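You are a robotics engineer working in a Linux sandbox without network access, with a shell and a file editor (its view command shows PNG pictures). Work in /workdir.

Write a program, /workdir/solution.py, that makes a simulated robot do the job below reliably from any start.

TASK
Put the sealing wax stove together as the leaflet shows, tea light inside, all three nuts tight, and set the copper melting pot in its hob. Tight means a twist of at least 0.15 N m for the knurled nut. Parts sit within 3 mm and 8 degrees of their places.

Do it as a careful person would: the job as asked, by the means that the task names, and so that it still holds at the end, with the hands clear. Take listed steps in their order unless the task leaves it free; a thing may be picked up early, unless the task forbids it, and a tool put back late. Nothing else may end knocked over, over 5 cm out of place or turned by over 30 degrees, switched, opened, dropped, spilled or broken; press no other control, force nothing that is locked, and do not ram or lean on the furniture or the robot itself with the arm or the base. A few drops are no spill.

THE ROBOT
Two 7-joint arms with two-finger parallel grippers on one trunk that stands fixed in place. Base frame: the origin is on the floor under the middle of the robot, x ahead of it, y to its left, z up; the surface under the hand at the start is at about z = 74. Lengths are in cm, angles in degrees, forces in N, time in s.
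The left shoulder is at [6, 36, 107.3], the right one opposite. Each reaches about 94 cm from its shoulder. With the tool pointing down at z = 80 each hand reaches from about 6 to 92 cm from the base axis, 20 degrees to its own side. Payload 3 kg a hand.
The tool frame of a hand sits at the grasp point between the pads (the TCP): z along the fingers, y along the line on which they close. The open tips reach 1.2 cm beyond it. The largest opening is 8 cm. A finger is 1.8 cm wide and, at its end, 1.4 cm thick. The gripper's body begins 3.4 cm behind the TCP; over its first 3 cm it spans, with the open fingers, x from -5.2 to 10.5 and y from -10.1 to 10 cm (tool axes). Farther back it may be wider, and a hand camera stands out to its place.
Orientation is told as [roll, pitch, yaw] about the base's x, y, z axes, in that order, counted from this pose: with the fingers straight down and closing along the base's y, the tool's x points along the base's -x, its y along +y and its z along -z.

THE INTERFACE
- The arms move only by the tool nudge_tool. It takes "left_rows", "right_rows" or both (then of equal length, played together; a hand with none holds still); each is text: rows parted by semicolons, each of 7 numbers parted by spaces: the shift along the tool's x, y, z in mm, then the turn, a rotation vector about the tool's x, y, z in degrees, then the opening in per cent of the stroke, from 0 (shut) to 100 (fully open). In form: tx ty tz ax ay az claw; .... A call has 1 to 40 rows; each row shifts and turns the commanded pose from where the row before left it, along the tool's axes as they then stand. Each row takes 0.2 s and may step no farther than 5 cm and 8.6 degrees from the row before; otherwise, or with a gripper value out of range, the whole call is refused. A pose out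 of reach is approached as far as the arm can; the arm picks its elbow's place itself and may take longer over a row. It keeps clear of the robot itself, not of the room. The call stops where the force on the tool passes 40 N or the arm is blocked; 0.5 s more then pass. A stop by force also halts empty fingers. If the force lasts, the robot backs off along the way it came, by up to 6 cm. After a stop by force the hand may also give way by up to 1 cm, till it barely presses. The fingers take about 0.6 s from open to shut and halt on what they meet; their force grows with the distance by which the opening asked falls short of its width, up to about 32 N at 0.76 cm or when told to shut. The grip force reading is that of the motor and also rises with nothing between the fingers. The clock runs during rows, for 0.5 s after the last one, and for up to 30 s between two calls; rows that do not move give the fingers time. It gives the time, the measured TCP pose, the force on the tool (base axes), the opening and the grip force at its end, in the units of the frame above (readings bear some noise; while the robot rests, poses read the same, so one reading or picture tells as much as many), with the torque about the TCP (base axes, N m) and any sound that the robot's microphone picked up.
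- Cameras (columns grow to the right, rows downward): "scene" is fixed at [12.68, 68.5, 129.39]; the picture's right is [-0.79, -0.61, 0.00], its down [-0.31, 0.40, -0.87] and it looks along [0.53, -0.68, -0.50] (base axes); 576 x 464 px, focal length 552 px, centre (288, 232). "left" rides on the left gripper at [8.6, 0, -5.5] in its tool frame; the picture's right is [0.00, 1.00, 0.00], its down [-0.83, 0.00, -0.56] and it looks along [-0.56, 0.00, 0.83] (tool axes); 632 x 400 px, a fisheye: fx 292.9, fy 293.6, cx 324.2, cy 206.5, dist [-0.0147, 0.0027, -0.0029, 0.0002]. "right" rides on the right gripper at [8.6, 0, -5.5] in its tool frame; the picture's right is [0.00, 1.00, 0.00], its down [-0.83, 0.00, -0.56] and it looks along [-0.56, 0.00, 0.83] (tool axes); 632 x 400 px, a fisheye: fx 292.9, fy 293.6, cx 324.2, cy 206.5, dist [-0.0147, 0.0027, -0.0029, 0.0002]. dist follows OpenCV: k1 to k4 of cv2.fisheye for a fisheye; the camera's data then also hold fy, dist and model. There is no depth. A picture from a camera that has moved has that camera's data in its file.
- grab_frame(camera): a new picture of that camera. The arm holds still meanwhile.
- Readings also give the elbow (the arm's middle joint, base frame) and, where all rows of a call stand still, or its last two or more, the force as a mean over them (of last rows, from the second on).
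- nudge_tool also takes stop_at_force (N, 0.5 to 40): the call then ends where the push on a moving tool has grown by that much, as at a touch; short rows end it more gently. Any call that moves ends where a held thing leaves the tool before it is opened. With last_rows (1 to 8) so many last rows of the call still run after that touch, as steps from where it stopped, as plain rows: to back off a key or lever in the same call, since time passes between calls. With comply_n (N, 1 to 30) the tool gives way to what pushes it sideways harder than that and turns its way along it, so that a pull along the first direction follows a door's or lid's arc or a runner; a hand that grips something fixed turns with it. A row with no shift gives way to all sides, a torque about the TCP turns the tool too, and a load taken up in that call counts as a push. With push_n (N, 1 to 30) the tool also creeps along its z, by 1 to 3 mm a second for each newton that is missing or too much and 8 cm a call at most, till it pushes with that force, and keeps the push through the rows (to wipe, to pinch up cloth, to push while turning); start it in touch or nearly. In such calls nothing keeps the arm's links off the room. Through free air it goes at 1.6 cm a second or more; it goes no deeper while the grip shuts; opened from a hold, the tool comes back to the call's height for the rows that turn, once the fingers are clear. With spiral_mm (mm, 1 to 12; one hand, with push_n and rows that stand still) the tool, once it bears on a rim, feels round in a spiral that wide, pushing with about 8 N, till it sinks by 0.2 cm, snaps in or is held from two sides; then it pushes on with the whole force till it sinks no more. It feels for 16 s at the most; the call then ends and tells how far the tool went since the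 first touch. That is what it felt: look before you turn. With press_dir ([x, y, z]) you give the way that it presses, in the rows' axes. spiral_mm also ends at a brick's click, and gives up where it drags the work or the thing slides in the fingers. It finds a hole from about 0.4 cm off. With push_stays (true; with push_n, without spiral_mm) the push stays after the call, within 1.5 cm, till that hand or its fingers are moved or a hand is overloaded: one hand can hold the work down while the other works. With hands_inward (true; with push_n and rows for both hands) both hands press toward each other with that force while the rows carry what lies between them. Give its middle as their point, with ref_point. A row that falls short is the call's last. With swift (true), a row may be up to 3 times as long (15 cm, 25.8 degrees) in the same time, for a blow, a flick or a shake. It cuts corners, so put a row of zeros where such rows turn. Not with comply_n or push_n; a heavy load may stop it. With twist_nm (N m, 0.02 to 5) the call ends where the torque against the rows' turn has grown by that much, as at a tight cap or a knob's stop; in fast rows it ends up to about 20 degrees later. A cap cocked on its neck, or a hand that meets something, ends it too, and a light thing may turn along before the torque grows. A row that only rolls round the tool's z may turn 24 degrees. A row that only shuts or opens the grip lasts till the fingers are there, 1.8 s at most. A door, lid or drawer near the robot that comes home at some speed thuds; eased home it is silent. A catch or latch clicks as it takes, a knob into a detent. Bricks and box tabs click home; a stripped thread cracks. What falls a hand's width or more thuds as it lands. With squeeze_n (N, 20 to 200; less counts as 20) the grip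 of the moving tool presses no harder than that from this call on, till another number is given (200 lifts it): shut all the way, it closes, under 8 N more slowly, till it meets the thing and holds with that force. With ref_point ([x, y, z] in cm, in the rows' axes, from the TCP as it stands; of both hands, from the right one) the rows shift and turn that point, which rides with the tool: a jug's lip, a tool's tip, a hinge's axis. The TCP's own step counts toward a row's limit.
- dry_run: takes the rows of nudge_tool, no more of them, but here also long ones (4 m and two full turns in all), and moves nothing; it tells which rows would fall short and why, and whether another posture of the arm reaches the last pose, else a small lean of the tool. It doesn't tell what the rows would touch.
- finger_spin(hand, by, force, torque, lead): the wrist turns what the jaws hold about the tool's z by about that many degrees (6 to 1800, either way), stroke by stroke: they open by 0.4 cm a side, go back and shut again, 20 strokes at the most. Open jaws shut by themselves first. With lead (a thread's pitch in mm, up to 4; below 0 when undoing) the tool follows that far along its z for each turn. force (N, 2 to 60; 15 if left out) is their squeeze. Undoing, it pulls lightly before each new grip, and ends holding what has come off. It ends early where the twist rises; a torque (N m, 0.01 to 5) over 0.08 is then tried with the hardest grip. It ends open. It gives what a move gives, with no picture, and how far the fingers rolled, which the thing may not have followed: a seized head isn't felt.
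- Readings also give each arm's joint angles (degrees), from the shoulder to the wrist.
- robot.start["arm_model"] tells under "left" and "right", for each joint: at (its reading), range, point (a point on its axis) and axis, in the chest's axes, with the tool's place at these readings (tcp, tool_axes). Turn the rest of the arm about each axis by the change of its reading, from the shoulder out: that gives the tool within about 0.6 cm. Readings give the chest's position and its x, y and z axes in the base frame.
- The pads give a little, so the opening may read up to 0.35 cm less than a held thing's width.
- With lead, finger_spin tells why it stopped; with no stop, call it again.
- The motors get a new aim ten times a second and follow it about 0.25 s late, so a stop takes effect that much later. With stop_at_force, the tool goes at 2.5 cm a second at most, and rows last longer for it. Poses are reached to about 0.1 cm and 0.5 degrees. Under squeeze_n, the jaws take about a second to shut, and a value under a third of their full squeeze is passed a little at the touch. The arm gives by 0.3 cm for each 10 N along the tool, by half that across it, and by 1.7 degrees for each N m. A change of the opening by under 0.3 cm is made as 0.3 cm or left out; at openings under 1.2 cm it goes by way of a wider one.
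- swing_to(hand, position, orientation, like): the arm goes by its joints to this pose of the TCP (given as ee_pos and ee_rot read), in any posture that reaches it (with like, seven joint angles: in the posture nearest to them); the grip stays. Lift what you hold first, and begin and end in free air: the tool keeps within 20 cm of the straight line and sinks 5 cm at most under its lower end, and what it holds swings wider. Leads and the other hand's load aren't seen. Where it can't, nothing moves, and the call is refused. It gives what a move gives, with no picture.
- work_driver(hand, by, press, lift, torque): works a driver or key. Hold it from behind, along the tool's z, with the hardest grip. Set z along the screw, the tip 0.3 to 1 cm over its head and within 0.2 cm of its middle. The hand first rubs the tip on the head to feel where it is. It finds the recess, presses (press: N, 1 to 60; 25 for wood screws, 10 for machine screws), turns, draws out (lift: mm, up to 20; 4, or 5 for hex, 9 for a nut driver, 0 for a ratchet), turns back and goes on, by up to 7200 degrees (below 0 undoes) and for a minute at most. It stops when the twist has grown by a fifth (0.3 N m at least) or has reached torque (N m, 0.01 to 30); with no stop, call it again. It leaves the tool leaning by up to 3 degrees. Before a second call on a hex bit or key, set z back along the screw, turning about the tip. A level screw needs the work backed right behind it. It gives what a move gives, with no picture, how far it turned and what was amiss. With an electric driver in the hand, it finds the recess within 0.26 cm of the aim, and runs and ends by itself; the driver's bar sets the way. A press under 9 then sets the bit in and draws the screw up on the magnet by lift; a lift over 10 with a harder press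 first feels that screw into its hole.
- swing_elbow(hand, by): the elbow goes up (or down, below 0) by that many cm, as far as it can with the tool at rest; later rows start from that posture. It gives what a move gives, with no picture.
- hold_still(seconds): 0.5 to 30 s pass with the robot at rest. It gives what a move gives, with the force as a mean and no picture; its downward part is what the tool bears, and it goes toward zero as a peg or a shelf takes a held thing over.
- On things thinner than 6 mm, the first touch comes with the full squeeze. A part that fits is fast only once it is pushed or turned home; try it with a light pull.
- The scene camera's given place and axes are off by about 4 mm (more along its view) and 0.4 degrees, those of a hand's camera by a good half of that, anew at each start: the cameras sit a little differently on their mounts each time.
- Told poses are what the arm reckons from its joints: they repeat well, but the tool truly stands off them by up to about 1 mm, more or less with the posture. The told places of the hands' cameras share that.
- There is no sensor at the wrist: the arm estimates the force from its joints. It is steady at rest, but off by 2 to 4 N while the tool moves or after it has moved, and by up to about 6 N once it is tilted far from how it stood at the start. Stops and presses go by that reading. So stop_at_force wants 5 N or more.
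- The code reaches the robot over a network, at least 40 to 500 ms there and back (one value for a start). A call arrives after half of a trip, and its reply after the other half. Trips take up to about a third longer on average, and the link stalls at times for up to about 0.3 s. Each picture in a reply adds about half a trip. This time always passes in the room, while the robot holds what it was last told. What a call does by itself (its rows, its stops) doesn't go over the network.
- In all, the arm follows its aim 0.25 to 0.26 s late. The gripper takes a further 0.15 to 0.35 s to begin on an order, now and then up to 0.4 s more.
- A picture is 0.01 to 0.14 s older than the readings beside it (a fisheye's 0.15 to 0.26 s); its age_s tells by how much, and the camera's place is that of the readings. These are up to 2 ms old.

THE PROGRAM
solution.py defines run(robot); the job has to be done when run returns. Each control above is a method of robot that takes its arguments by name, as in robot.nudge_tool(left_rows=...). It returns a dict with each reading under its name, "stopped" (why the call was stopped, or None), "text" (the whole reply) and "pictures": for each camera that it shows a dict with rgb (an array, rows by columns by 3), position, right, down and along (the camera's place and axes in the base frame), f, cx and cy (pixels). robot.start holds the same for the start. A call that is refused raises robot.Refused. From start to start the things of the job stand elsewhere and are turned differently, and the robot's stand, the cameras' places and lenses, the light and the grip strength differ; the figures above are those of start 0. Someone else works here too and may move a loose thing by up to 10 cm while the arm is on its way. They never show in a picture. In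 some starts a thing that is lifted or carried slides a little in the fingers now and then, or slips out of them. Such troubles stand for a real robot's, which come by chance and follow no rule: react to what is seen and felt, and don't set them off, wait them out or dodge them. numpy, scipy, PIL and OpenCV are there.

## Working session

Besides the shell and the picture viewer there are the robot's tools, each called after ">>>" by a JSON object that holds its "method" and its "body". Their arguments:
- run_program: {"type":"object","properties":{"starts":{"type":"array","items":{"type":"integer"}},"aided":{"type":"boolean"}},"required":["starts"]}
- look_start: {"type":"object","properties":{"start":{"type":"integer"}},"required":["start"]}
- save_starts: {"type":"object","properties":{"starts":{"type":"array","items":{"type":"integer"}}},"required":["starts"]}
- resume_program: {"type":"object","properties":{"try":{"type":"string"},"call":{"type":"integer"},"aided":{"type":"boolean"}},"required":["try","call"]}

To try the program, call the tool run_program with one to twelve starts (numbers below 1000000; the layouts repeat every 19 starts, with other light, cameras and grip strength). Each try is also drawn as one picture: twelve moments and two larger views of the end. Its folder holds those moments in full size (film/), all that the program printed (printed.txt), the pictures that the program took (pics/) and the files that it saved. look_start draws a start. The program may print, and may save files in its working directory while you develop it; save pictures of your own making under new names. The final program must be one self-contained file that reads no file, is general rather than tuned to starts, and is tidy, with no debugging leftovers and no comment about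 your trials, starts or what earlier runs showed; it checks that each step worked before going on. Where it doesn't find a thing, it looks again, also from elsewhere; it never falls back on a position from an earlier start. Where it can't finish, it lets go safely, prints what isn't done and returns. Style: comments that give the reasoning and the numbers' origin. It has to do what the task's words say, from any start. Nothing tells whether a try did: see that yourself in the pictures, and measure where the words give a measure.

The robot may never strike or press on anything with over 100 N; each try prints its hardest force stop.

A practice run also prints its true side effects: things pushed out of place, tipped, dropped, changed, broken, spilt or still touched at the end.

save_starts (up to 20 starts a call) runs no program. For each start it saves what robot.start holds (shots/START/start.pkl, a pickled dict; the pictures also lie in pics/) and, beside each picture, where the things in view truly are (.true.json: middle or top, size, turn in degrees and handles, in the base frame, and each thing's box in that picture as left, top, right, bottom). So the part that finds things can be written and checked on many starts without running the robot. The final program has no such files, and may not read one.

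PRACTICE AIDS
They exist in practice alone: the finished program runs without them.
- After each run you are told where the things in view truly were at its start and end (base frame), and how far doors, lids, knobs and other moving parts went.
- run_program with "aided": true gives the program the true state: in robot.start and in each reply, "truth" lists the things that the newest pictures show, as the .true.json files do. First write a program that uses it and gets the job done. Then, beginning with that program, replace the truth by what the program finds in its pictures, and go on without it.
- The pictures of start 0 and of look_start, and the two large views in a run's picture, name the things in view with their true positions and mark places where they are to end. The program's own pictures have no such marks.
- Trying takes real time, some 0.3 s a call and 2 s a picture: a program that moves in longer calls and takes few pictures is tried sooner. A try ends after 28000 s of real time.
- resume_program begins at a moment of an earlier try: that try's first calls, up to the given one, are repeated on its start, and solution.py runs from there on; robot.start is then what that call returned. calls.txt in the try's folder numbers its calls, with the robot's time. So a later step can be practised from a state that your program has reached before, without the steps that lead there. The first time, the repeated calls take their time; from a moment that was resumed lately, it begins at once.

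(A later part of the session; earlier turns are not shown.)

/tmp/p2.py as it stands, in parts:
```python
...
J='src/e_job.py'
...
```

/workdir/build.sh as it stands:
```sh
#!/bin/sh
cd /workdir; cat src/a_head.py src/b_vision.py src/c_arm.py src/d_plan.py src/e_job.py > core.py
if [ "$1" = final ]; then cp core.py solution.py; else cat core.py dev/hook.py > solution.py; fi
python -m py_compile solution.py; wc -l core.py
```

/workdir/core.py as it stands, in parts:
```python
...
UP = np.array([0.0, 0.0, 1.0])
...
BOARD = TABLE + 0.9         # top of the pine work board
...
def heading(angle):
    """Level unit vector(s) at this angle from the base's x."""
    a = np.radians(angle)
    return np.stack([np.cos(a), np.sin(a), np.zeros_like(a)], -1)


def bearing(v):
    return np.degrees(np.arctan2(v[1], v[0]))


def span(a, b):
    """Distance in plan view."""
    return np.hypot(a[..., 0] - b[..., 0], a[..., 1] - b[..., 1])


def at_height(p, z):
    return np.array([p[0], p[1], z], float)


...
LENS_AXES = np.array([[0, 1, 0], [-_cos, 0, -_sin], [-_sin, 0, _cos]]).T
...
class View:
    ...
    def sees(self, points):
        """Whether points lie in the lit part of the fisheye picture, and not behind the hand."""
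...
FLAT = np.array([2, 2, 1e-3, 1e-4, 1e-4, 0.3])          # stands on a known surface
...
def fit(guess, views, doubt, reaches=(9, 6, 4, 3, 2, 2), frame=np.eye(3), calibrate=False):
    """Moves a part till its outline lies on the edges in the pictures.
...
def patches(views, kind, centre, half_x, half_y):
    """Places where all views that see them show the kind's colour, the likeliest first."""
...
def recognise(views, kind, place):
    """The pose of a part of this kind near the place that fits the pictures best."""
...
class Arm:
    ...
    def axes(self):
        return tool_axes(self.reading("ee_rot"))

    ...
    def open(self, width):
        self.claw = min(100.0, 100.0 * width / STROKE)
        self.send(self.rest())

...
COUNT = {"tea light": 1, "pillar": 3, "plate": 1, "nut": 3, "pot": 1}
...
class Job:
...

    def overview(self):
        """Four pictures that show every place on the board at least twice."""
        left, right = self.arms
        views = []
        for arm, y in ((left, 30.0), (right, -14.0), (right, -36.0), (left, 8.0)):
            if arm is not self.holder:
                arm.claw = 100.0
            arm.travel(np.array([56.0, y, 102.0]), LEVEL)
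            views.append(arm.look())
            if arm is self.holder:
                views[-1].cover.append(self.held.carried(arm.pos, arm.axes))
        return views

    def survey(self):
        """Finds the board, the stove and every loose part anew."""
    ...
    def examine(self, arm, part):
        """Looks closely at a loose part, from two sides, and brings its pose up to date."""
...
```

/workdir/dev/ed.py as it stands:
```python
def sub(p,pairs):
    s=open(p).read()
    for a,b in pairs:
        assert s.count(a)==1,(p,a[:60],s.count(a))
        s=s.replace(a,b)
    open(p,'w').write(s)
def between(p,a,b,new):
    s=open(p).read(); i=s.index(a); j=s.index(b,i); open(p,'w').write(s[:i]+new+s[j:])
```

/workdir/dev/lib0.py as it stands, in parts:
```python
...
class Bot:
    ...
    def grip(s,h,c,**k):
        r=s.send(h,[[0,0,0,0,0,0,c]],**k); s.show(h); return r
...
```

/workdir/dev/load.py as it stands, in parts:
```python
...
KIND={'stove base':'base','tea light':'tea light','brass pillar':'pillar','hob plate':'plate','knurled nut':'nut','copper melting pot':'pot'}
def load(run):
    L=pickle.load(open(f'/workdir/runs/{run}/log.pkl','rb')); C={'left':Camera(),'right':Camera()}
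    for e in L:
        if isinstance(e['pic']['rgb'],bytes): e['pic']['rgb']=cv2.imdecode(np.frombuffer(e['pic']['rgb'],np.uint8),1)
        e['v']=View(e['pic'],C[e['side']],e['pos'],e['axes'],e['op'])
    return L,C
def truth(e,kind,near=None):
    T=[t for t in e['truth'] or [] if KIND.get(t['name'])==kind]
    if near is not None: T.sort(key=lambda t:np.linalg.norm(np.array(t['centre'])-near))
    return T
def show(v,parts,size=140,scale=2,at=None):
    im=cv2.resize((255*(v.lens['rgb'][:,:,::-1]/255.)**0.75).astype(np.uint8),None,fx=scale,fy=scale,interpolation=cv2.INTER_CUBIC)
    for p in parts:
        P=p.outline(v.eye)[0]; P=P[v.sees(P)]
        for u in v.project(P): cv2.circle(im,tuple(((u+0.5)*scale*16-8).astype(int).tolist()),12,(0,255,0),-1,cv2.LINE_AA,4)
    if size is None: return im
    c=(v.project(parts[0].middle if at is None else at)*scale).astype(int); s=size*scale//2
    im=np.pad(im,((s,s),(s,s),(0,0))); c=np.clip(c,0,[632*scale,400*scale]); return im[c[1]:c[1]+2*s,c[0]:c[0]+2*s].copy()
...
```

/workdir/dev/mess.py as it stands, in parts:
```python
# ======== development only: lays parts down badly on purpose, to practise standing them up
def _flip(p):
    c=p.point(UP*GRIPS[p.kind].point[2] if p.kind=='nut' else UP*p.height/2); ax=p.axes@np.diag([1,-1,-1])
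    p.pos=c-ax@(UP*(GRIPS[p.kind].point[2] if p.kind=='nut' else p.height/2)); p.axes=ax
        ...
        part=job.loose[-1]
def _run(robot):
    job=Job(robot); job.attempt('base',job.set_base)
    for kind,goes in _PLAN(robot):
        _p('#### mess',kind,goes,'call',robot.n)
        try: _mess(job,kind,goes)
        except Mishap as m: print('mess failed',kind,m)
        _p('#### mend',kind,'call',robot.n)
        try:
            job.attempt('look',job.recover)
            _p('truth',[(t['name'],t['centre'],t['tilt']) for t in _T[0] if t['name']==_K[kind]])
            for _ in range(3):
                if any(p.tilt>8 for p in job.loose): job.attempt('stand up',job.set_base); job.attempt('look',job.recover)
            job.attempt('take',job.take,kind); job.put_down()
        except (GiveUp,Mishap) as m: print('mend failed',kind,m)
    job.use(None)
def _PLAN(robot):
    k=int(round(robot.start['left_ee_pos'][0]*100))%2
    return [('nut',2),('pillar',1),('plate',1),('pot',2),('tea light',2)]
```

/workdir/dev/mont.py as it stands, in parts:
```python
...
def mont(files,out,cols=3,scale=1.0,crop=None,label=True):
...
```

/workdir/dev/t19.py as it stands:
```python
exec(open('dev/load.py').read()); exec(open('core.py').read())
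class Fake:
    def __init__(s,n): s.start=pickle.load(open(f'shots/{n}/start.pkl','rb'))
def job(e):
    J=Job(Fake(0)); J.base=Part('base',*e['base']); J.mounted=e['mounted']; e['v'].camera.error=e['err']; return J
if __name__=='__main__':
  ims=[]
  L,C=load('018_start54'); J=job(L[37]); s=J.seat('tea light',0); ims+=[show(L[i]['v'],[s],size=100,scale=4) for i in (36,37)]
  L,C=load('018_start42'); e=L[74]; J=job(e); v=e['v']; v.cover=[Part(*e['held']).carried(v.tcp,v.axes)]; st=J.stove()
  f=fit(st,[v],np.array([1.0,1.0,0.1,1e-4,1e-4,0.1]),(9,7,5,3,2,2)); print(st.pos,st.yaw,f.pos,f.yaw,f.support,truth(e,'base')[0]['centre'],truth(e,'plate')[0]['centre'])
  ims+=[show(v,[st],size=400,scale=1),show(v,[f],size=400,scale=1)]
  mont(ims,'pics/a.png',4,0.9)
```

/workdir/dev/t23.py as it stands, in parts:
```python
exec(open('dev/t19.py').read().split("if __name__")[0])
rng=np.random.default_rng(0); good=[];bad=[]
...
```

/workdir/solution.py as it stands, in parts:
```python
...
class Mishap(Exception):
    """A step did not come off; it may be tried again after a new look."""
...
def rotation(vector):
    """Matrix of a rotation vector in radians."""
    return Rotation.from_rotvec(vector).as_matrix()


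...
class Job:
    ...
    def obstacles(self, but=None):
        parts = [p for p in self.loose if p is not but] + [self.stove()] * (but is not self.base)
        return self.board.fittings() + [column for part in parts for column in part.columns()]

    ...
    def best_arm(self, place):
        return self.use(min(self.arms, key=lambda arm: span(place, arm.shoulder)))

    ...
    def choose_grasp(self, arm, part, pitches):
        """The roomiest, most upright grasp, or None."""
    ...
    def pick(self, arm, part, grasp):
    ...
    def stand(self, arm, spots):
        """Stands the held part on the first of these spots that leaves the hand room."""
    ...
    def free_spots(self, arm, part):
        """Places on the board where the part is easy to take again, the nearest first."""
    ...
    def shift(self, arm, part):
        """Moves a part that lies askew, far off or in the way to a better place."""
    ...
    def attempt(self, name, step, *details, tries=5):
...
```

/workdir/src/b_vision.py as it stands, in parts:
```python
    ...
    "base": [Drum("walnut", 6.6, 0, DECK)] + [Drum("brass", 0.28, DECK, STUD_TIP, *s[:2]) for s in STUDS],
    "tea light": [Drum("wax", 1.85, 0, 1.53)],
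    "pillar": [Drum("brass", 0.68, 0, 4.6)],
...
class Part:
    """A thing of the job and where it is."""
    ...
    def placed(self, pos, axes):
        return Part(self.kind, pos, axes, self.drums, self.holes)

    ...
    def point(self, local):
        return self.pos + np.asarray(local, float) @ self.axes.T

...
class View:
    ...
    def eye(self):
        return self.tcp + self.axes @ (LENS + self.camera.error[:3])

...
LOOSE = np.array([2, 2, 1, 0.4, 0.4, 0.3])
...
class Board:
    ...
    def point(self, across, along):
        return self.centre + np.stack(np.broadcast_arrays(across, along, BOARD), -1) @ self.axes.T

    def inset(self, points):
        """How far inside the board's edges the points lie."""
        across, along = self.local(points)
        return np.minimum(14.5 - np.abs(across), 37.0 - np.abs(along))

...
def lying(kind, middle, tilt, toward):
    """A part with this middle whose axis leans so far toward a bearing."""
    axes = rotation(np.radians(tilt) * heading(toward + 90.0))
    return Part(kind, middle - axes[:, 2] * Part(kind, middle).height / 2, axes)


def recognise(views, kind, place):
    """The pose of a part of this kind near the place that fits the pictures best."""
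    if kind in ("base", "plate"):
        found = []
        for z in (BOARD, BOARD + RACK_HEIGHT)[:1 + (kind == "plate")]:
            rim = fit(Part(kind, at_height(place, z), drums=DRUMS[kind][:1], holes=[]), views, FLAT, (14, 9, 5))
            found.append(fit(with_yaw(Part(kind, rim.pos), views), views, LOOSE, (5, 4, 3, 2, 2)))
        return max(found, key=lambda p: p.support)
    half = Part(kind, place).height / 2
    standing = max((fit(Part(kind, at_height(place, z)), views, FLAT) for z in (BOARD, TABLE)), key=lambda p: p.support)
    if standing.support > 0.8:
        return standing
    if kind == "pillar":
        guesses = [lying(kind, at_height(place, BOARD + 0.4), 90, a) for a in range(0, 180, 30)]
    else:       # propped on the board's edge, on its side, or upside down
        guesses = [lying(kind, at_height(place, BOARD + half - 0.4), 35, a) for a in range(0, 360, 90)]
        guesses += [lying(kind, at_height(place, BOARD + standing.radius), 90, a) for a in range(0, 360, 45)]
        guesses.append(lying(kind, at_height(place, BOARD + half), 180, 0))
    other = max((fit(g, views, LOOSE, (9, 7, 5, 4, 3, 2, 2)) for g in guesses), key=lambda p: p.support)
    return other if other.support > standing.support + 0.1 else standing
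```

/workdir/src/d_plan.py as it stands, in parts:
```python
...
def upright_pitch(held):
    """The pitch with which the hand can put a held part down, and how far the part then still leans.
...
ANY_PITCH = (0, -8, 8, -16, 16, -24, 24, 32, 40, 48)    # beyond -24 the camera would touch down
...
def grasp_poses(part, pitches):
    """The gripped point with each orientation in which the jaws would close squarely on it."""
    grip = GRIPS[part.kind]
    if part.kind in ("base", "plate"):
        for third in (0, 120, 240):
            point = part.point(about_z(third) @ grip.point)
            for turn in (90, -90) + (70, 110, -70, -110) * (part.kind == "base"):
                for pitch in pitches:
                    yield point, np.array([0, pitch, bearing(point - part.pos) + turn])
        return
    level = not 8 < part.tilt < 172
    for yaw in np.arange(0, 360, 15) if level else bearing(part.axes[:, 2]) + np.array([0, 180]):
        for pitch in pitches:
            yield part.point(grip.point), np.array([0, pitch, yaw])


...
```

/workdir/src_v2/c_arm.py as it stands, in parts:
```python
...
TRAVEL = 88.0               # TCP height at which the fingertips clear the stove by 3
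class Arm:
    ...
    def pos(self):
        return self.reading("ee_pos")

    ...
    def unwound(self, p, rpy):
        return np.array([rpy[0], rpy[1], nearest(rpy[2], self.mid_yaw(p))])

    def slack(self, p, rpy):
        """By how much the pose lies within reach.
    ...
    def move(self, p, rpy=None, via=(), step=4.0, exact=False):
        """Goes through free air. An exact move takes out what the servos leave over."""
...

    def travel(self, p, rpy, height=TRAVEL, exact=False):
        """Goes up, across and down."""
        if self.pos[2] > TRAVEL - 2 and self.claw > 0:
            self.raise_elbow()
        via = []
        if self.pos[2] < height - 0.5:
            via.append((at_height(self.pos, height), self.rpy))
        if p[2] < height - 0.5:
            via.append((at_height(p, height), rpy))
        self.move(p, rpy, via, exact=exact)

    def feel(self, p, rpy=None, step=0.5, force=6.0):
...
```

```bash
cd /workdir && for s in 6 7 13; do echo; echo START $s; sed -n '/#### mess nut/,/#### mend pillar/p' runs/019_start$s/trace.txt | cut -c1-280 | head -50; done
```

```text
START 6
  77.6 #### mess nut 2 call 43
  86.2  examine right nut [67.16 -6.52 74.9 ] err [-0.04 -0.02 -0.  ] tilt 0/0
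  86.2  pick nut [66.87 -6.69 76.55] [  0 -24  30]
  97.5  picked, hover support 0.64
 108.5   #60 STOP row 8 (right hand): fo 
 110.8   feel True left 0.34 [-1.2 -2.4 -0.6] [ 0.28 -0.15  0.14]
 114.0  stood at [67.07 -7.12 79.28]
 119.8   elbow right [30.29, -29.0, 128.0]
 124.0  examine right nut [68.18 -6.73 76.29] err [-0.04 -0.06  0.07] tilt 92/90
 124.0  pick nut [67.59 -7.05 76.77] [  0.   -24.   207.85]
 140.0  picked, hover support 0.66
 148.3   #79 STOP row 8 (right hand): fo 
 150.5   feel True left 0.35 [-0.2 -2.7  0.4] [0.3  0.07 0.15]
 153.5  stood at [67.2  -6.98 78.86]
 153.5 #### mend nut call 81
 153.5 == look call 81
 157.2   elbow right [31.5, -34.98, 127.6]
 169.6 survey pla(65,26|0.86) tea(68,-24|0.70) pot(75,-17|0.92) nut(55,-18|0.88) nut(68,-7|0.86 t178) nut(58,-27|0.80) pil(52,5|0.89) pil(75,5|0.61) pil(80,24|0.70 t14)
 169.6  site [63.58  8.46 74.9 ] base [63.58  8.46 74.9 ]
 190.3  examine right nut [67.63 -6.8  76.36] err [0.02 0.   0.06] tilt 179/180
 190.3  pick nut [67.15 -6.92 76.55] [  0 -24  15]
 190.3   elbow right [30.19, -28.59, 128.0]
 203.2  picked, hover support 0.82
 213.0  watch pic 31 op 2.33  err [-0.17 -0.06  0.02] tilt 108/108
 214.2   #110 STOP row 8 (right hand): fo 
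 216.5   feel True left 0.32 [-0.3 -2.8 -0.5] [ 0.18 -0.17  0.35]
 219.4  stood at [66.89 -7.25 79.51]
 232.4  examine left pillar [79.89 24.21 74.9 ] err [0.09 0.11 0.  ] tilt 0/0
 232.4 truth [('knurled nut', [67.2, -6.7, 76.2], 90), ('knurled nut', [55.3, -17.5, 75.6], 0), ('knurled nut', [58.2, -27.3, 75.6], 0)]
 232.4 == take call 117
 238.0   elbow right [30.38, -29.02, 127.81]
 242.2  examine right nut [66.56 -7.14 76.29] err [-0.03 -0.11  0.13] tilt 87/90
 242.2  pick nut [67.55 -6.61 76.84] [  0.   -24.   208.18]
 242.2   elbow right [31.2, -31.09, 127.41]
 255.8  picked, hover support 0.90
 262.4  watch pic 37 op 2.37  err [-0.25 -0.09  0.04] tilt 15/18
 263.6   #136 STOP row 8 (right hand): fo 
 265.8   feel True left 0.41 [-0.8 -2.1  0.1] [0.22 0.   0.22]
 268.8  stood at [67.13 -7.02 78.83]
 274.4   elbow right [29.6, -27.8, 128.29]
 279.0  examine right nut [67.44 -6.92 74.9 ] err [ 0.04 -0.02  0.  ] tilt 0/0
 279.0  pick nut [67.44 -6.92 76.35] [ 0  0 30]
 290.5  picked, hover support 0.92
 294.0  watch pic 41 op 2.39  err [-0.02 -0.02 -0.02] tilt 0/0
 295.2   #155 STOP row 8 (right hand): fo 
 297.7   feel True left 0.28 [ 0.6 -1.   0.7] [ 0.1  -0.02  0.08]
 300.7  stood at [67.51 -6.92 78.82]
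 300.7 #### mess pillar 1 call 157
 310.1  examine left pillar [51.73  5.42 74.  ] err [0.13 0.02 0.  ] tilt 0/0
 310.1  pick pillar [51.73  5.42 77.8 ] [  0   0 330]

START 7
  60.0 #### mess nut 2 call 37
  60.0   elbow right [31.1, -24.4, 124.6]
  81.5  examine right nut [70.98 -5.71 74.9 ] err [-0.02  0.09  0.  ] tilt 0/0
  81.5  pick nut [71.4  -6.45 76.56] [  0  48 300]
  95.3  picked, hover support 0.92
 103.2   #53 STOP row 8 (right hand): fo 
 106.0   feel True left 0.38 [-1.2  0.5 -1.6] [ 0.06 -0.27  0.08]
 109.4  stood at [71.45 -8.95 79.76]
 116.1  examine right nut [72.53 -9.04 76.19] err [-0.04  0.08 -0.03] tilt 92/90
 116.1  pick nut [71.89 -8.83 76.67] [  0.   -24.   161.98]
 128.9  picked, hover support 0.61
 128.9   #65 ['right hand out of reach, approached as far as the arm can: row 26 (row 26: the arm is stretched; short by 0.1 cm and 4.0 degrees)']
 134.9   #66 ['right hand out of reach, approached as far as the arm can: row 2 (row 2: the arm is stretched; short by 0.9 cm and 8.0 degrees)']
 136.1   #67 ['right hand out of reach, approached as far as the arm can: row 2 (row 2: the arm is stretched; short by 0.9 cm and 7.0 degrees)']
 137.3 !! MISHAP in move the hand did not get to its place pic 21 call 67 [(array([ 56.09,  36.  , 101.89]), array([ 0.2,  0. , -0.1]), 7.99), (array([71.41, -9.46, 85.57]), array([-0.2, 28.7, -2.6]), 2.36)]
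 137.3 #### mend nut call 67
 137.3 == look call 67
 149.6 survey pla(68,22|0.82) tea(60,-13|0.94) pot(80,-25|0.90) nut(71,-28|0.86) pil(58,29|0.83) nut(82,-19|0.78) pil(78,33|0.83) pil(84,12|0.71)
 170.7  watch pic 26 op 2.36  err [ 0.15  0.04 -0.25] tilt 16/161
 172.5   #83 STOP row 8 (right hand): fo 
 175.0   feel True left 0.34 [ 1.6  0.3 -0.5] [-0.19  0.25  0.38]
 178.5  stood at [ 62.22 -30.08  78.84]
 178.5  site [67.12  4.11 74.9 ] base [67.12  4.11 74.9 ]
 178.5 truth [('knurled nut', [61.6, -30.0, 78.0], 161), ('knurled nut', [70.9, -27.9, 75.6], 0), ('knurled nut', [82.5, -18.9, 75.6], 0)]
 178.5 == take call 85
 185.6  examine right nut [ 82.5  -18.82  74.9 ] err [0.   0.08 0.  ] tilt 0/0
 185.6  pick nut [ 82.5  -18.82  76.35] [ 0  0 30]
 198.0  picked, hover support 0.92
 200.0  watch pic 30 op 2.41  err [ 0.01  0.09 -0.01] tilt 0/0
 204.2   feel False left 0.31 [-0.6 -1.5  2.6] [ 0.14 -0.27  0.14]
 207.8  stood at [ 79.78 -18.88  78.5 ]
 207.8 #### mess pillar 1 call 102
 218.6  examine left pillar [84.08 11.97 74.9 ] err [-0.02  0.07  0.  ] tilt 0/0
 218.6  pick pillar [84.04 11.98 78.7 ] [  0  -8 345]
 230.5  picked, hover support 0.95
 230.5 !! MISHAP in stand there is no free place for the pillar pic 33 call 114 [(array([84.08, 11.98, 79.67]), array([ -0.1,  -8.3, -15. ]), 1.39), (array([ 55.96, -35.75, 102.08]), array([-0.1,  0.3, -0.2]), 3.62)]
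 230.5 #### mend pillar call 114

START 13
 131.2 #### mess nut 2 call 88
 131.2   elbow right [26.9, -25.88, 130.29]
 140.0  examine right nut [72.65 -8.97 74.9 ] err [-0.05  0.03 -0.  ] tilt 0/0
 140.0  pick nut [72.88 -9.2  76.55] [  0 -24 135]
 153.7  picked, hover support 0.58
 161.3   #105 STOP row 6 (right hand): fo 
 163.3   feel True left 0.93 [-0.4 -2.3  0.8] [0.25 0.11 0.05]
 166.2  stood at [ 73.63 -10.41  79.87]
 173.4  examine right nut [ 74.18 -11.62  76.18] err [ 0.03  0.02 -0.  ] tilt 88/90
 173.4  pick nut [ 73.75 -11.1   76.71] [  0.  -24.  129.7]
 186.7  picked, hover support 0.72
 186.7   #119 ['right hand out of reach, approached as far as the arm can: row 22 (row 22: the arm is stretched; short by 0.2 cm and 4.0 degrees)']
 191.8   #120 ['right hand out of reach, approached as far as the arm can: row 2 (row 2: the arm is stretched; short by 0.6 cm and 5.0 degrees)']
 192.8   #121 ['right hand out of reach, approached as far as the arm can: row 2 (row 2: the arm is stretched; short by 0.5 cm and 4.0 degrees)']
 193.7 !! MISHAP in move the hand did not get to its place pic 37 call 121 [(array([ 56.04,  36.05, 101.89]), array([-0.4,  0.2, -0.2]), 8.0), (array([ 73.32, -11.41,  85.5 ]), array([ 0. , 26.1, -6.1]), 2.35)]
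 193.7 #### mend nut call 121
 193.7 == look call 121
 203.4 survey pla(63,20|0.72) tea(59,-29|0.94) pot(75,-30|0.94) nut(73,-17|0.83) nut(67,-30|0.81) pil(58,34|0.74) pil(72,27|0.75) pil(77,18|0.73)
 223.2  watch pic 42 op 2.33 SLIDE [-0.31  0.01  0.27] err [ 0.11  0.19 -0.61] tilt 20/160
 226.5   feel False left 0.04 [-4.4 -0.8  1.5] [-0.18 -0.06  0.22]
 229.4  stood at [ 57.52 -23.77  78.85]
 229.4  site [61.19 -0.01 74.9 ] base [61.19 -0.01 74.9 ]
 229.4 truth [('knurled nut', [57.2, -24.2, 78.0], 160), ('knurled nut', [73.1, -17.1, 75.6], 0), ('knurled nut', [67.5, -29.9, 75.6], 0)]
 229.4 == take call 139
 235.8  examine right nut [ 73.1 -17.1  74.9] no truth
 235.8  pick nut [ 73.1  -17.1   76.35] [ 0  0 15]
 245.1  picked, hover support 0.92
 247.4  watch pic 46 op 2.40  err [-0.02  0.03 -0.01] tilt 0/0
 250.7   feel False left 0.28 [-2.7 -1.4  4.3] [ 0.07 -0.11  0.1 ]
 253.8  stood at [ 73.14 -16.82  78.55]
 253.8 #### mess pillar 1 call 155
 263.0  examine left pillar [76.92 18.35 74.9 ] err [ 0.02 -0.05  0.  ] tilt 0/0
 263.0  pick pillar [76.92 18.35 78.7 ] [  0   0 345]
 272.6  picked, hover support 0.94
 272.6 !! MISHAP in stand there is no free place for the pillar pic 49 call 167 [(array([76.85, 18.32, 79.73]), array([ -0.1,   0.1, -15.2]), 1.32), (array([ 55.9 , -35.88, 102.01]), array([-0.1,  0.1, -0.2]), 3.6)]
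 272.6 #### mend pillar call 167
```

```bash
cd /workdir && cat > dev/t24.py <<'EOF'
exec(open('dev/t19.py').read().split("if __name__")[0])
L,C=load('019_start2')
for e in L: e['v'].camera.error=e['err']
ims=[]
for i in (63,69,75):
    V=[L[i]['v'],L[i+1]['v']]; T=truth(L[i+1],'pillar',np.array([61,-8,75]))[0]; c=np.array(T['centre']); print(T['centre'],T['tilt'],T['yaw'],T['size'])
    P=patches(V,'pillar',c,2.68,2.68); print(P)
    for p in P[:2]:
        r=recognise(V,'pillar',p); print('  ',r.middle,r.tilt,bearing(r.axes[:,2]),r.support)
    if i!=69: ims+=[show(v,[r],size=150,scale=3,at=c) for v in V]
ims.append(show(L[77]['v'],[r],size=150,scale=3,at=c))
mont(ims,'pics/a.png',3,0.8)
EOF
python dev/t24.py
```

```text
[62.3, -6.4, 75.5] 90 135.0 [1.4, 1.4, 4.6]
[[63.37 -5.58 75.4 ]
 [61.62 -7.33 75.4 ]]
   [63.03 -5.8  75.45] 71.57732370705563 53.03478404311953 0.4645161290322581
   [61.26 -7.42 75.73] 90.65608292532593 44.76476587311493 0.5705882352941176
[62.3, -6.4, 75.5] 90 135.0 [1.4, 1.4, 4.6]
[[63.37 -5.58 75.4 ]
 [61.37 -7.58 75.4 ]]
   [63.19 -5.43 75.66] 90.42965222098844 44.97556863415751 0.49710982658959535
   [61.48 -7.64 74.83] 90.69091045941025 45.20281143642311 0.5644171779141104
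[62.3, -6.4, 75.5] 90 135.0 [1.4, 1.4, 4.6]
[[61.37 -7.58 75.4 ]
 [63.12 -5.83 75.4 ]]
   [60.97 -7.7  75.62] 88.92218473280697 45.251313333323246 0.44242424242424244
   [62.43 -6.47 75.21] 76.47361310820594 51.146034995892585 0.725
```

View /workdir/pics/a.png

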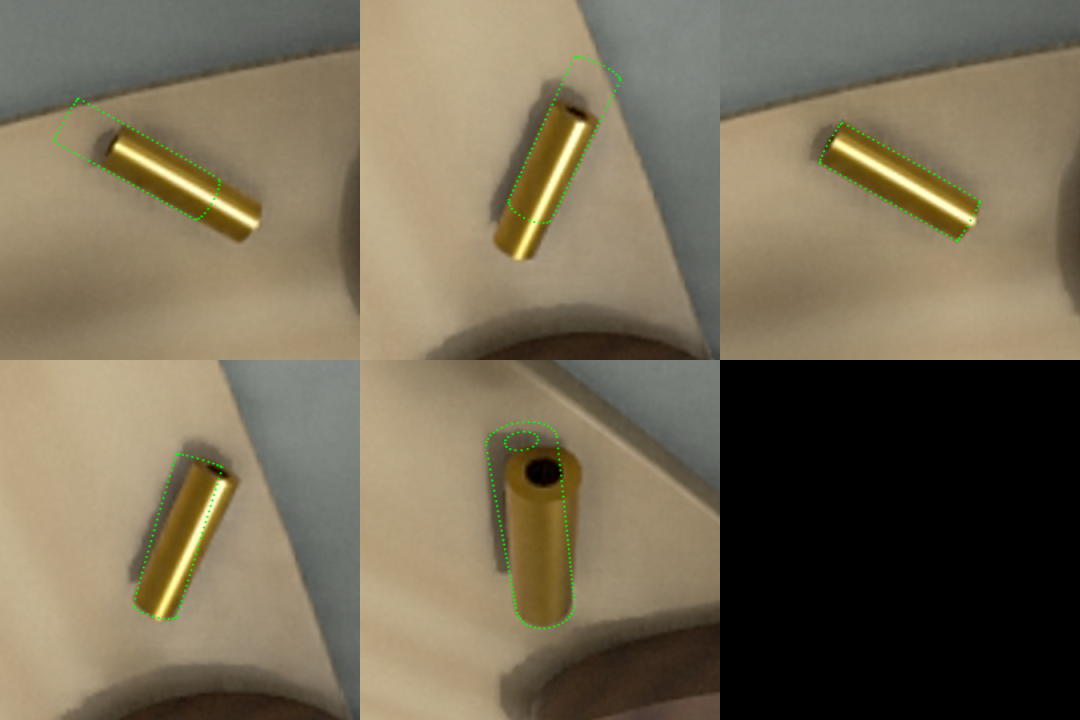

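```bash
cd /workdir && cat > /tmp/e.py <<'EOF'
exec(open('dev/ed.py').read())
sub('src/b_vision.py',[
('''        guesses = [lying(kind, at_height(place, BOARD + 0.4), 90, a) for a in range(0, 180, 30)]
''','''        guesses = [lying(kind, at_height(place + aside * heading(a), BOARD + 0.4), 90, a)
                   for a in range(0, 180, 20) for aside in (-1.2, 0, 1.2)]      # the colour may peak near an end
'''),
])
EOF
python /tmp/e.py && ./build.sh && cat > dev/reg.py <<'EOF'
import os
os.environ['OMP_NUM_THREADS']=os.environ['OPENBLAS_NUM_THREADS']='1'
exec(open('dev/t19.py').read().split("if __name__")[0])
cv2.setNumThreads(1)
def errs(part,e):
    T=truth(e,part.kind,part.middle)
    if not T: return 9,0,T
    m=part.point(UP*{'tea light':.8}.get(part.kind,part.height/2)); t=T[0]
    dt=abs(part.tilt-t['tilt'])
    if part.kind=='pillar': dt=min(dt,abs(180-part.tilt-t['tilt']))
    return np.linalg.norm(m-t['centre']),dt,t
def one(run):
    L,C=load(run); out=[]; ns=ne=0; i=0; worst=0; tt=[]
    cal={s:[e['err'] for e in L if e['side']==s][-1] for s in C}
    while i<len(L):
        e=L[i]
        if e['truth'] is None: break
        if e['tag']=='overview' and i+3<len(L) and all(x['tag']=='overview' for x in L[i:i+4]):
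            for s in C: C[s].error=cal[s]
            V=[x['v'] for x in L[i:i+4]]; J=Job(Fake(0)); J.overview=lambda:V; J.mounted=dict(e['mounted'])
            if e['base']: J.base=Part('base',*e['base'])
            for a in J.arms: a.camera=C[a.side]
            if e['held']:
                J.held=Part(*e['held'])
            t0=time.process_time()
            try: J.survey()
            except Mishap as m: out.append('%d survey %s'%(i,m)); i+=4; continue
            tt.append(time.process_time()-t0); ns+=1
            E=dict(truth=[t for x in L[i:i+4] for t in x['truth']])
            for p in J.loose:
                d,dt,t=errs(p,E)
                if d>1.0 or dt>25: out.append('%d survey %s %s sup %.2f tilt %.0f err %.1f dt %.0f'%(i,p.kind,p.middle,p.support,p.tilt,d,dt))
            acc=[k for k,_ in J.mounted]+[p.kind for p in J.loose]+([J.held.kind] if J.held else [])
            for k in COUNT:
                if acc.count(k)<COUNT[k]: out.append('%d survey misses %s'%(i,k))
            i+=4; continue
        if e['tag']=='examine' and i+1<len(L) and L[i+1]['tag']=='examine':
            V=[e['v'],L[i+1]['v']]; e['v'].camera.error=e['err']
            ray=[v.axes@np.array([-.5,0,.866]) for v in V]; c=np.mean([v.eye+r*(v.eye[2]-76)/-r[2] for v,r in zip(V,ray)],0)
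            T=sorted([t for t in L[i+1]['truth'] if KIND.get(t['name']) not in (None,)],key=lambda t:span(np.array(t['centre']),c))
            if T and span(np.array(T[0]['centre']),c)<3 and KIND[T[0]['name']]!='base':
                k=KIND[T[0]['name']]; J=Job(Fake(0)); J.both_sides=lambda *a:V; p=Part(k,np.array(T[0]['centre'])-UP*.7+[.2,-.2,0]); ne+=1
                try:
                    J.examine(None,p); d,dt,t=errs(p,L[i+1])
                    if d>0.3 or dt>6: out.append('%d examine %s tilt %.0f err %.2f dt %.0f'%(i,k,p.tilt,d,dt))
                except Mishap as m: out.append('%d examine %s (true tilt %d)'%(i,m,T[0]['tilt']))
            i+=2; continue
        i+=1
    return run,ns,ne,max(tt or [0]),out
if __name__=='__main__':
    from multiprocessing import Pool
    runs=[d.split('/')[1] for pat in sys.argv[1:] for d in sorted(glob.glob('runs/'+pat))]
    with Pool(os.cpu_count()) as P:
        for r in P.imap(one,runs):
            print(r[0],r[1],r[2],'%.0fs'%r[3],'; '.join(r[4])[:900],flush=True)
EOF
nproc; time python dev/reg.py '019_*'
```

```text
1440 core.py
2
019_start13 14 15 18s 73 survey misses pillar; 84 survey misses pillar; 95 survey misses pillar; 102 survey misses pillar; 109 survey misses pillar; 119 survey misses pillar; 129 survey misses pillar
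019_start2 24 31 22s 29 survey nut [ 66.45 -25.73  75.25] sup 0.77 tilt 14 err 0.4 dt 166; 29 survey pillar [68.24 41.41 76.3 ] sup 0.53 tilt 0 err 1.5 dt 0
019_start6 14 24 22s 57 survey pot [ 75.2  -16.54  76.18] sup 0.82 tilt 116 err 0.0 dt 116; 57 survey pillar [80.95 24.9  76.24] sup 0.60 tilt 37 err 1.7 dt 37; 68 survey misses pillar; 77 survey misses pillar; 84 survey misses pillar; 91 survey misses pillar; 100 survey pot [ 75.49 -16.62  76.32] sup 0.93 tilt 169 err 0.3 dt 169; 100 survey misses pillar; 114 survey misses pillar; 126 survey misses pillar
Still running in the background as job /tmp/bash_jobs.1000/b52ac9a8177b (pid 5068).
```

```bash
cd /workdir && cat /tmp/bash_jobs.1000/b52ac9a8177b/stdout | tail -2; cat /tmp/bash_jobs.1000/b52ac9a8177b/stderr; cat > dev/t25.py <<'EOF'
exec(open('dev/t19.py').read().split("if __name__")[0])
L,C=load('019_start6')
for e in L: e['v'].camera.error=e['err']
ims=[]
for i in (57,100):
    V=[e['v'] for e in L[i:i+4]]; c=np.array([75.2,-16.5,76.2])
    P=patches(V,'pot',c,4,4); r=recognise(V,'pot',P[0]); s=fit(Part('pot',at_height(P[0],BOARD)),V,FLAT); print(P,r.support,s.support,s.pos)
    for v in V:
        if v.sees(c[None])[0]: ims+=[show(v,[s],size=70,scale=4,at=c),show(v,[r],size=70,scale=4,at=c)]
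mont(ims,'pics/a.png',6,0.7)
EOF
python dev/t25.py
```

```text
019_start6 14 24 22s 57 survey pot [ 75.2  -16.54  76.18] sup 0.82 tilt 116 err 0.0 dt 116; 57 survey pillar [80.95 24.9  76.24] sup 0.60 tilt 37 err 1.7 dt 37; 68 survey misses pillar; 77 survey misses pillar; 84 survey misses pillar; 91 survey misses pillar; 100 survey pot [ 75.49 -16.62  76.32] sup 0.93 tilt 169 err 0.3 dt 169; 100 survey misses pillar; 114 survey misses pillar; 126 survey misses pillar
019_start7 14 16 19s 34 survey nut [ 61.73 -29.96  75.32] sup 0.91 tilt 17 err 0.3 dt 163; 57 survey misses pillar; 65 examine the pillar is no longer where it was seen (true tilt 59); 68 survey misses pillar; 76 examine the pillar is no longer where it was seen (true tilt 59); 79 survey misses pillar; 83 examine the pillar is no longer where it was seen (true tilt 59); 86 survey misses pillar; 90 examine the pillar is no longer where it was seen (true tilt 59); 93 survey misses pillar; 97 examine the pillar is no longer where it was seen (true tilt 59); 103 survey misses pillar; 113 survey misses pillar

real	11m59.062s
user	20m5.443s
sys	0m8.585s
[[ 75.45 -16.75  76.5 ]] 0.8211920529801324 0.6824644549763034 [ 75.   -16.84  74.9 ]
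[[ 75.45 -16.75  76.5 ]] 0.9341317365269461 0.6714285714285714 [ 75.09 -16.62  74.9 ]
```

View /workdir/pics/a.png

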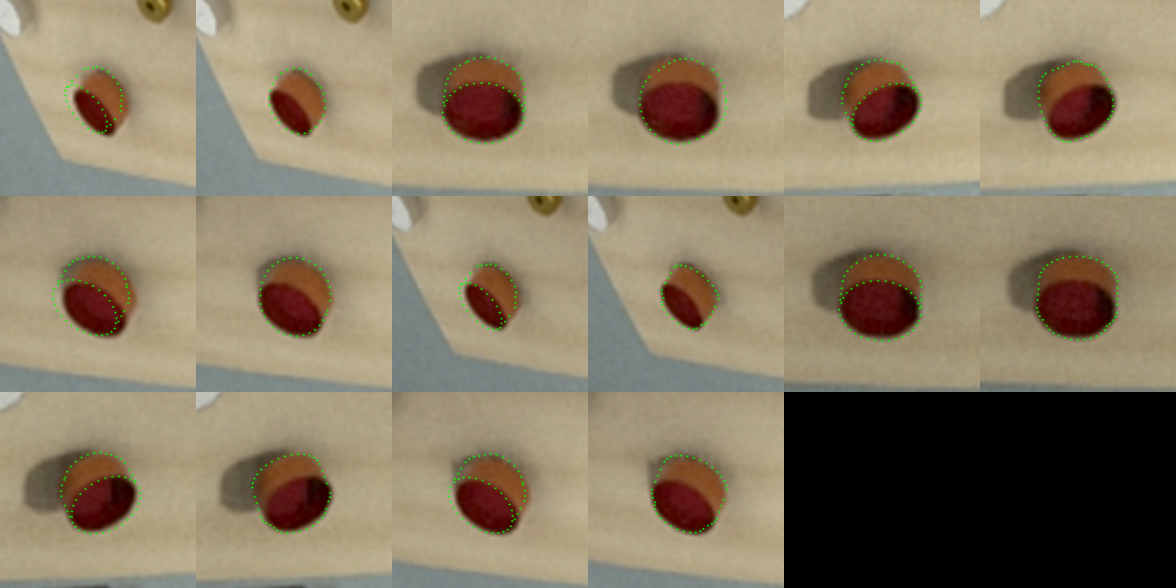

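```bash
cd /workdir && grep -h calib runs/019_start*/trace.txt runs/018_start*/trace.txt | cut -c1-260; head -12 runs/019_start6/trace.txt | cut -c1-250
```

```text
  50.6 calib [array([-0.2 ,  0.11,  0.03,  0.07,  0.18,  0.22]), array([-0.03, -0.04, -0.15,  0.04,  0.5 , -0.02])] err [ 0.02 -0.03  0.05] tilt 0/0 dyaw 0.3
 131.2 calib [array([-0.18,  0.01,  0.05, -0.06,  0.13, -0.16]), array([-0.03, -0.1 , -0.16,  0.02,  0.48, -0.32])] err [-0.05  0.05  0.05] tilt 0/0 dyaw 0.6
  50.8 calib [array([ 0.06,  0.03, -0.39, -0.03,  0.26, -0.24]), array([-0.34, -0.12, -0.19, -0.09,  0.48,  0.1 ])] err [-0.04  0.05  0.05] tilt 0/0 dyaw 0.4
  50.0 calib [array([-0.3 , -0.04,  0.31, -0.22,  0.57, -0.39]), array([-0.19,  0.11, -0.62, -0.08,  0.28,  0.22])] err [ 0.01 -0.07  0.05] tilt 0/0 dyaw -0.7
  60.0 calib [array([ 0.15, -0.05, -0.26, -0.12,  0.65, -0.14]), array([-0.01, -0.12, -0.08, -0.18,  0.1 , -0.19])] err [-0.02  0.07  0.05] tilt 0/0 dyaw -0.0
  60.1 calib [array([-0.29, -0.19, -0.16, -0.19,  0.53, -0.11]), array([-0.12,  0.16, -0.07, -0.38,  0.2 , -0.25])] err [-0.08  0.01  0.05] tilt 0/0 dyaw 0.3
 186.5 calib [array([-0.28, -0.19, -0.14, -0.17,  0.49, -0.06]), array([-0.14,  0.16, -0.07, -0.34,  0.23, -0.25])] err [0.02 0.01 0.05] tilt 0/0 dyaw 0.3
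  35.5 calib [array([ 0.08, -0.12, -0.08,  0.05,  0.06, -0.26]), array([-0.13,  0.17, -0.06,  0.18,  0.12,  0.06])] err [-0.03  0.04  0.05] tilt 0/0 dyaw 0.3
 166.5 calib [array([-0.06, -0.09, -0.14, -0.09,  0.39, -0.17]), array([-0.14,  0.1 , -0.04,  0.08,  0.14, -0.11])] err [0.04 0.05 0.05] tilt 0/0 dyaw 0.3
  53.4 calib [array([ 0.19,  0.15, -0.2 ,  0.19,  0.39, -0.02]), array([-0.03, -0.22,  0.02, -0.45,  0.27,  0.09])] err [0.13 0.05 0.05] tilt 0/0 dyaw -0.1
 171.0 calib [array([ 0.19,  0.06, -0.18,  0.08,  0.36, -0.33]), array([-0.04, -0.22,  0.02, -0.46,  0.27,  0.21])] err [0.09 0.02 0.05] tilt 0/0 dyaw -0.5
  52.9 calib [array([-0.04, -0.07, -0.19, -0.01,  0.32, -0.19]), array([ 0.  , -0.12, -0.02, -0.  ,  0.15, -0.17])] err [-0.07  0.07  0.05] tilt 0/0 dyaw -0.3
  38.3 calib [array([-0.07,  0.04, -0.31, -0.04,  0.21, -0.23]), array([ 0.04, -0.06, -0.34, -0.27,  0.63,  0.2 ])] err [-0.02 -0.07  0.05] tilt 0/0 dyaw -0.7
 122.4 calib [array([-0.1 ,  0.05, -0.29,  0.02,  0.29, -0.32]), array([ 0.03, -0.07, -0.32, -0.2 ,  0.6 ,  0.02])] err [-0.02 -0.05  0.05] tilt 0/0 dyaw 0.3
  29.0 calib [array([-0.07,  0.18, -0.34, -0.37,  0.54, -0.52]), array([-0.12,  0.17, -0.09, -0.03,  0.12,  0.2 ])] err [ 0.02 -0.02  0.05] tilt 0/0 dyaw -0.7
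 112.9 calib [array([-0.05,  0.15, -0.37, -0.54,  0.54, -0.53]), array([-0.09,  0.08, -0.08, -0.16,  0.03, -0.03])] err [ 0.05 -0.02  0.05] tilt 0/0 dyaw -0.1
  57.2 calib [array([ 0.15, -0.1 , -0.06,  0.06,  0.5 , -0.01]), array([ 0.09, -0.06, -0.19, -0.24,  0.24, -0.2 ])] err [-0.05  0.12  0.05] tilt 2/2 dyaw 0.2
 142.6 calib [array([ 0.15, -0.11, -0.  ,  0.01,  0.48, -0.01]), array([ 0.1 , -0.05, -0.11, -0.22,  0.19, -0.14])] err [-0.    0.06  0.05] tilt 0/0 dyaw 0.6
  49.2 calib [array([-0.01, -0.15, -0.59,  0.11,  0.24, -0.41]), array([-0.19, -0.04, -0.1 , -0.04, -0.04, -0.08])] err [-0.03 -0.05  0.05] tilt 0/0 dyaw -0.0
 155.3 calib [array([-0.01, -0.14, -0.59,  0.08,  0.27, -0.29]), array([-0.19, -0.08, -0.09, -0.11, -0.05, -0.16])] err [ 0.02 -0.    0.05] tilt 0/0 dyaw 0.2
  28.2 calib [array([-0.16,  0.2 , -0.38, -0.24,  0.57,  0.04]), array([ 0.26,  0.18, -0.26,  0.07,  0.39,  0.01])] err [0.05 0.01 0.05] tilt 0/0 dyaw -0.7
 225.6 calib [array([-0.09,  0.17, -0.3 , -0.26,  0.28,  0.08]), array([ 0.31,  0.11, -0.21, -0.12,  0.24, -0.11])] err [-0.04  0.04  0.05] tilt 0/0 dyaw -0.4
  60.6 calib [array([-0.21,  0.21,  0.07, -0.1 ,  0.31, -0.14]), array([ 0.32,  0.04, -0.34, -0.  ,  0.52, -0.21])] err [ 0.09 -0.01  0.05] tilt 0/0 dyaw 0.0
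 193.4 calib [array([-0.22,  0.21,  0.06, -0.13,  0.35, -0.08]), array([ 0.3 ,  0.03, -0.32, -0.05,  0.52, -0.19])] err [0.01 0.04 0.05] tilt 0/0 dyaw -0.1
  57.8 calib [array([ 0.08, -0.02, -0.39, -0.12,  0.39,  0.18]), array([ 0.03,  0.01,  0.02, -0.32, -0.05, -0.37])] err [-0.13  0.03  0.05] tilt 2/2 dyaw -0.1
 139.2 calib [array([ 0.09, -0.04, -0.29, -0.12,  0.28,  0.05]), array([-0.  ,  0.04,  0.06, -0.25,  0.04, -0.39])] err [-0.13 -0.03  0.05] tilt 0/0 dyaw 0.1
  51.2 calib [array([-0.25, -0.06,  0.08,  0.18,  0.15, -0.19]), array([-0.12,  0.25, -0.33, -0.2 ,  0.33,  0.17])] err [ 0.03 -0.03  0.05] tilt 0/0 dyaw -0.5
 207.5 calib [array([-0.26, -0.05,  0.07, -0.04,  0.27, -0.03]), array([-0.13,  0.21, -0.34, -0.22,  0.37, -0.01])] err [0.07 0.04 0.05] tilt 0/0 dyaw -0.1
   0.0 == base call 0
  18.4   elbow left [25.22, 30.2, 133.1]
  24.9   elbow left [26.7, 29.1, 131.6]
  42.6   elbow right [29.5, -25.49, 127.5]
  46.0   elbow right [28.79, -21.59, 125.71]
  50.0 calib [array([-0.3 , -0.04,  0.31, -0.22,  0.57, -0.39]), array([-0.19,  0.11, -0.62, -0.08,  0.28,  0.22])] err [ 0.01 -0.07  0.05] tilt 0/0 dyaw -0.7
  50.0 survey pla(65,26|0.88) tea(68,-24|0.74) pot(75,-17|0.91) nut(55,-18|0.84) nut(67,-7|0.82) nut(58,-27|0.75) pil(52,5|0.86) pil(75,5|0.63) pil(80,24|0.71 t14)
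  50.0  site [63.51  8.32 74.9 ] base [63.51  8.32 74.9 ]
  50.0   elbow right [29.7, -22.39, 125.08]
  77.6  examine left pillar [79.91 24.19 74.9 ] err [0.11 0.09 0.  ] tilt 0/0
  77.6 #### mess nut 2 call 43
  86.2  examine right nut [67.16 -6.52 74.9 ] err [-0.04 -0.02 -0.  ] tilt 0/0
```

```bash
cd /workdir && cat > dev/t26.py <<'EOF'
exec(open('dev/load.py').read())
for d in sorted(glob.glob('runs/01[89]_start*'))[::2]:
    L=pickle.load(open(d+'/log.pkl','rb')); o=[]
    for s in ('left','right'):
        E=[e for e in L if e['side']==s]
        P=np.array([(np.array(e['pic']['position'])-e['pos'])@e['axes'] for e in E])
        R=np.array([Rotation.from_matrix(e['axes'].T@np.array([e['pic'][k] for k in('right','down','along')]).T@LENS_AXES.T).as_rotvec(degrees=True) for e in E])
        o+=[P.mean(0),R.mean(0),np.round([P.std(0).max(),R.std(0).max()],2),round(E[0]['pic']['f'],1)]
    print(d[5:],*o)
EOF
python dev/t26.py
```

```text
018_start38 [ 8.63  0.06 -5.35] [-0.04  0.07 -0.01] [0.08 0.05] 292.9 [ 8.65 -0.01 -5.51] [-0.03  0.03  0.02] [0.09 0.05] 292.9
018_start42 [ 8.58  0.06 -5.38] [-0.02  0.05  0.03] [0.05 0.05] 292.9 [ 8.62  0.03 -5.5 ] [0.   0.04 0.03] [0.06 0.04] 292.9
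018_start46 [ 8.64  0.03 -5.37] [-0.04  0.14 -0.  ] [0.07 0.05] 292.9 [ 8.64 -0.02 -5.5 ] [-0.07  0.08  0.02] [0.07 0.07] 292.9
018_start48 [ 8.63 -0.03 -5.37] [-0.03  0.05 -0.04] [0.06 0.04] 292.9 [ 8.59 -0.08 -5.5 ] [-0.02  0.04 -0.03] [0.06 0.05] 292.9
018_start50 [ 8.61  0.08 -5.35] [-0.06  0.11 -0.05] [0.06 0.05] 292.9 [ 8.66  0.01 -5.51] [-0.07  0.06 -0.04] [0.08 0.06] 292.9
018_start54 [ 8.62  0.05 -5.36] [0.03 0.06 0.05] [0.09 0.04] 292.9 [ 8.63 -0.03 -5.5 ] [0.02 0.07 0.07] [0.08 0.04] 292.9
019_start13 [ 8.49  0.06 -5.36] [-0.02  0.    0.02] [0.07 0.06] 292.9 [ 8.59  0.09 -5.5 ] [ 0.01 -0.    0.02] [0.07 0.06] 292.9
019_start6 [ 8.49  0.04 -5.37] [-0.05  0.08  0.03] [0.05 0.04] 292.9 [ 8.59  0.07 -5.48] [-0.04  0.06  0.03] [0.06 0.05] 292.9
```

```bash
cd /workdir && cat > /tmp/e.py <<'EOF'
exec(open('dev/ed.py').read())
sub('src/b_vision.py',[
('''    other = max((fit(g, views, LOOSE, (9, 7, 5, 4, 3, 2, 2)) for g in guesses), key=lambda p: p.support)
    return other if other.support > standing.support + 0.1 else standing
''','''    other = max((fit(g, views, LOOSE, (9, 7, 5, 4, 3, 2, 2)) for g in [standing] + guesses), key=lambda p: p.support)
    return other if other.support > standing.support + 0.1 and other.tilt > 8 else standing
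'''),
])
sub('src/c_arm.py',[
('''        via = []
        if self.pos[2] < height - 0.5:
            via.append((at_height(self.pos, height), self.rpy))
        if p[2] < height - 0.5:
            via.append((at_height(p, height), rpy))
        self.move(p, rpy, via, exact=exact)
''','''        start, goal = (at_height(q, max(q[2], height)) for q in (self.pos, p))
        via = [(start, self.rpy)] * bool(self.pos[2] < height - 0.5)
        way = zip(np.linspace(start, goal, 12), np.linspace(self.rpy, self.unwound(p, rpy), 12))
        if min(self.slack(*pose) for pose in list(way)[1:-1]) < 0.2:
            # A leaning hand would swing its wrist out of reach, so it turns upright and nearer in.
            via += [(self.drawn_in(start), self.rpy * UP), (self.drawn_in(goal), rpy * UP)]
        via += [(goal, rpy)] * bool(p[2] < height - 0.5)
        self.move(p, rpy, via, exact=exact)
'''),
('''    def travel(self''','''    def drawn_in(self, p):
        """The nearest place over all things that the upright hand reaches with ease."""
        q = self.shoulder + (p - self.shoulder) * min(1.0, 74.0 / span(p, self.shoulder))
        return at_height(q, max(p[2], TRAVEL + 3))

    def travel(self'''),
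])
sub('src/d_plan.py',[
('''            yield part.point(grip.point), np.array([0, pitch, yaw])''',
'''            yield part.point(grip.point) if part.tilt < 135 else part.middle, np.array([0, pitch, yaw])'''),
])
between('dev/mess.py','def _flip','def _run','''def _flip(p,z):
    c=p.point(UP*z); ax=p.axes@np.diag([1,-1,-1]); return p.placed(c-ax@(UP*z),ax)
def _mess(job,kind,goes):
    part=min([p for p in job.loose if p.kind==kind],key=lambda p:span(p.pos,np.array([62,0,0.])))
    w=Job.watch
    try:
      for go in range(goes):
        arm=job.best_arm(part.middle); job.examine(arm,part); sp=job.free_spots(arm,part)
        Job.watch=lambda s,a:None
        if kind=='pillar':
            g=job.choose_grasp(arm,part,(0,-8,-16)); job.pick(arm,part,g)
            true=job.held; c=true.point(UP*3.5); ax=rotation([0,np.radians(-35),0])@true.axes
            if upright_pitch(true.placed(c,ax))[0]<0: ax=rotation([0,np.radians(35),0])@true.axes
            job.held=true.placed(c-ax@(UP*3.5),ax); ob=np.array(job.obstacles())
            job.stand(arm,[s for s in sp if (span(ob,s)-ob[:,3]).min()>5 and job.board.inset(s)>4])
        elif kind=='plate': job.shift(arm,part)
        else:
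            z={'nut':0.9,'pot':1.5,'tea light':0.77}[kind]
            fake=_flip(part,z); job.loose.remove(part); g=job.choose_grasp(arm,fake,ANY_PITCH); job.loose.append(part)
            if g is None: raise Mishap('no mess grasp')
            job.pick(arm,part,g); job.held=_flip(job.held,z); job.stand(arm,sp)
        part=job.loose[-1]
    finally: Job.watch=w
''')
s=open('dev/mess.py').read()
s=s[:s.index('def _PLAN')]+'''def _PLAN(robot):
    k=int(round(robot.start['left_ee_pos'][0]*100))%2
    return [('pillar',1),('pot',2),('tea light',2),('plate',1),('pillar',1),('nut',1)]
'''
s=s.replace("for _ in range(3):\n                if any","for _ in range(2):\n                if any").replace("job.attempt('stand up',job.set_base)","job.attempt('stand up',job.set_base,tries=2)").replace("job.attempt('take',job.take,kind)","job.attempt('take',job.take,kind,tries=2)").replace("job.attempt('look',job.recover)","job.survey()")
open('dev/mess.py','w').write(s)
EOF
python /tmp/e.py && ./build.sh && cat dev/mess.py >> solution.py && python -m py_compile solution.py; tail -22 dev/mess.py
```

```text
1447 core.py
            if g is None: raise Mishap('no mess grasp')
            job.pick(arm,part,g); job.held=_flip(job.held,z); job.stand(arm,sp)
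        part=job.loose[-1]
    finally: Job.watch=w
def _run(robot):
    job=Job(robot); job.attempt('base',job.set_base)
    for kind,goes in _PLAN(robot):
        _p('#### mess',kind,goes,'call',robot.n)
        try: _mess(job,kind,goes)
        except Mishap as m: print('mess failed',kind,m)
        _p('#### mend',kind,'call',robot.n)
        try:
            job.survey()
            _p('truth',[(t['name'],t['centre'],t['tilt']) for t in _T[0] if t['name']==_K[kind]])
            for _ in range(2):
                if any(p.tilt>8 for p in job.loose): job.attempt('stand up',job.set_base,tries=2); job.survey()
            job.attempt('take',job.take,kind,tries=2); job.put_down()
        except (GiveUp,Mishap) as m: print('mend failed',kind,m)
    job.use(None)
def _PLAN(robot):
    k=int(round(robot.start['left_ee_pos'][0]*100))%2
    return [('pillar',1),('pot',2),('tea light',2),('plate',1),('pillar',1),('nut',1)]
```

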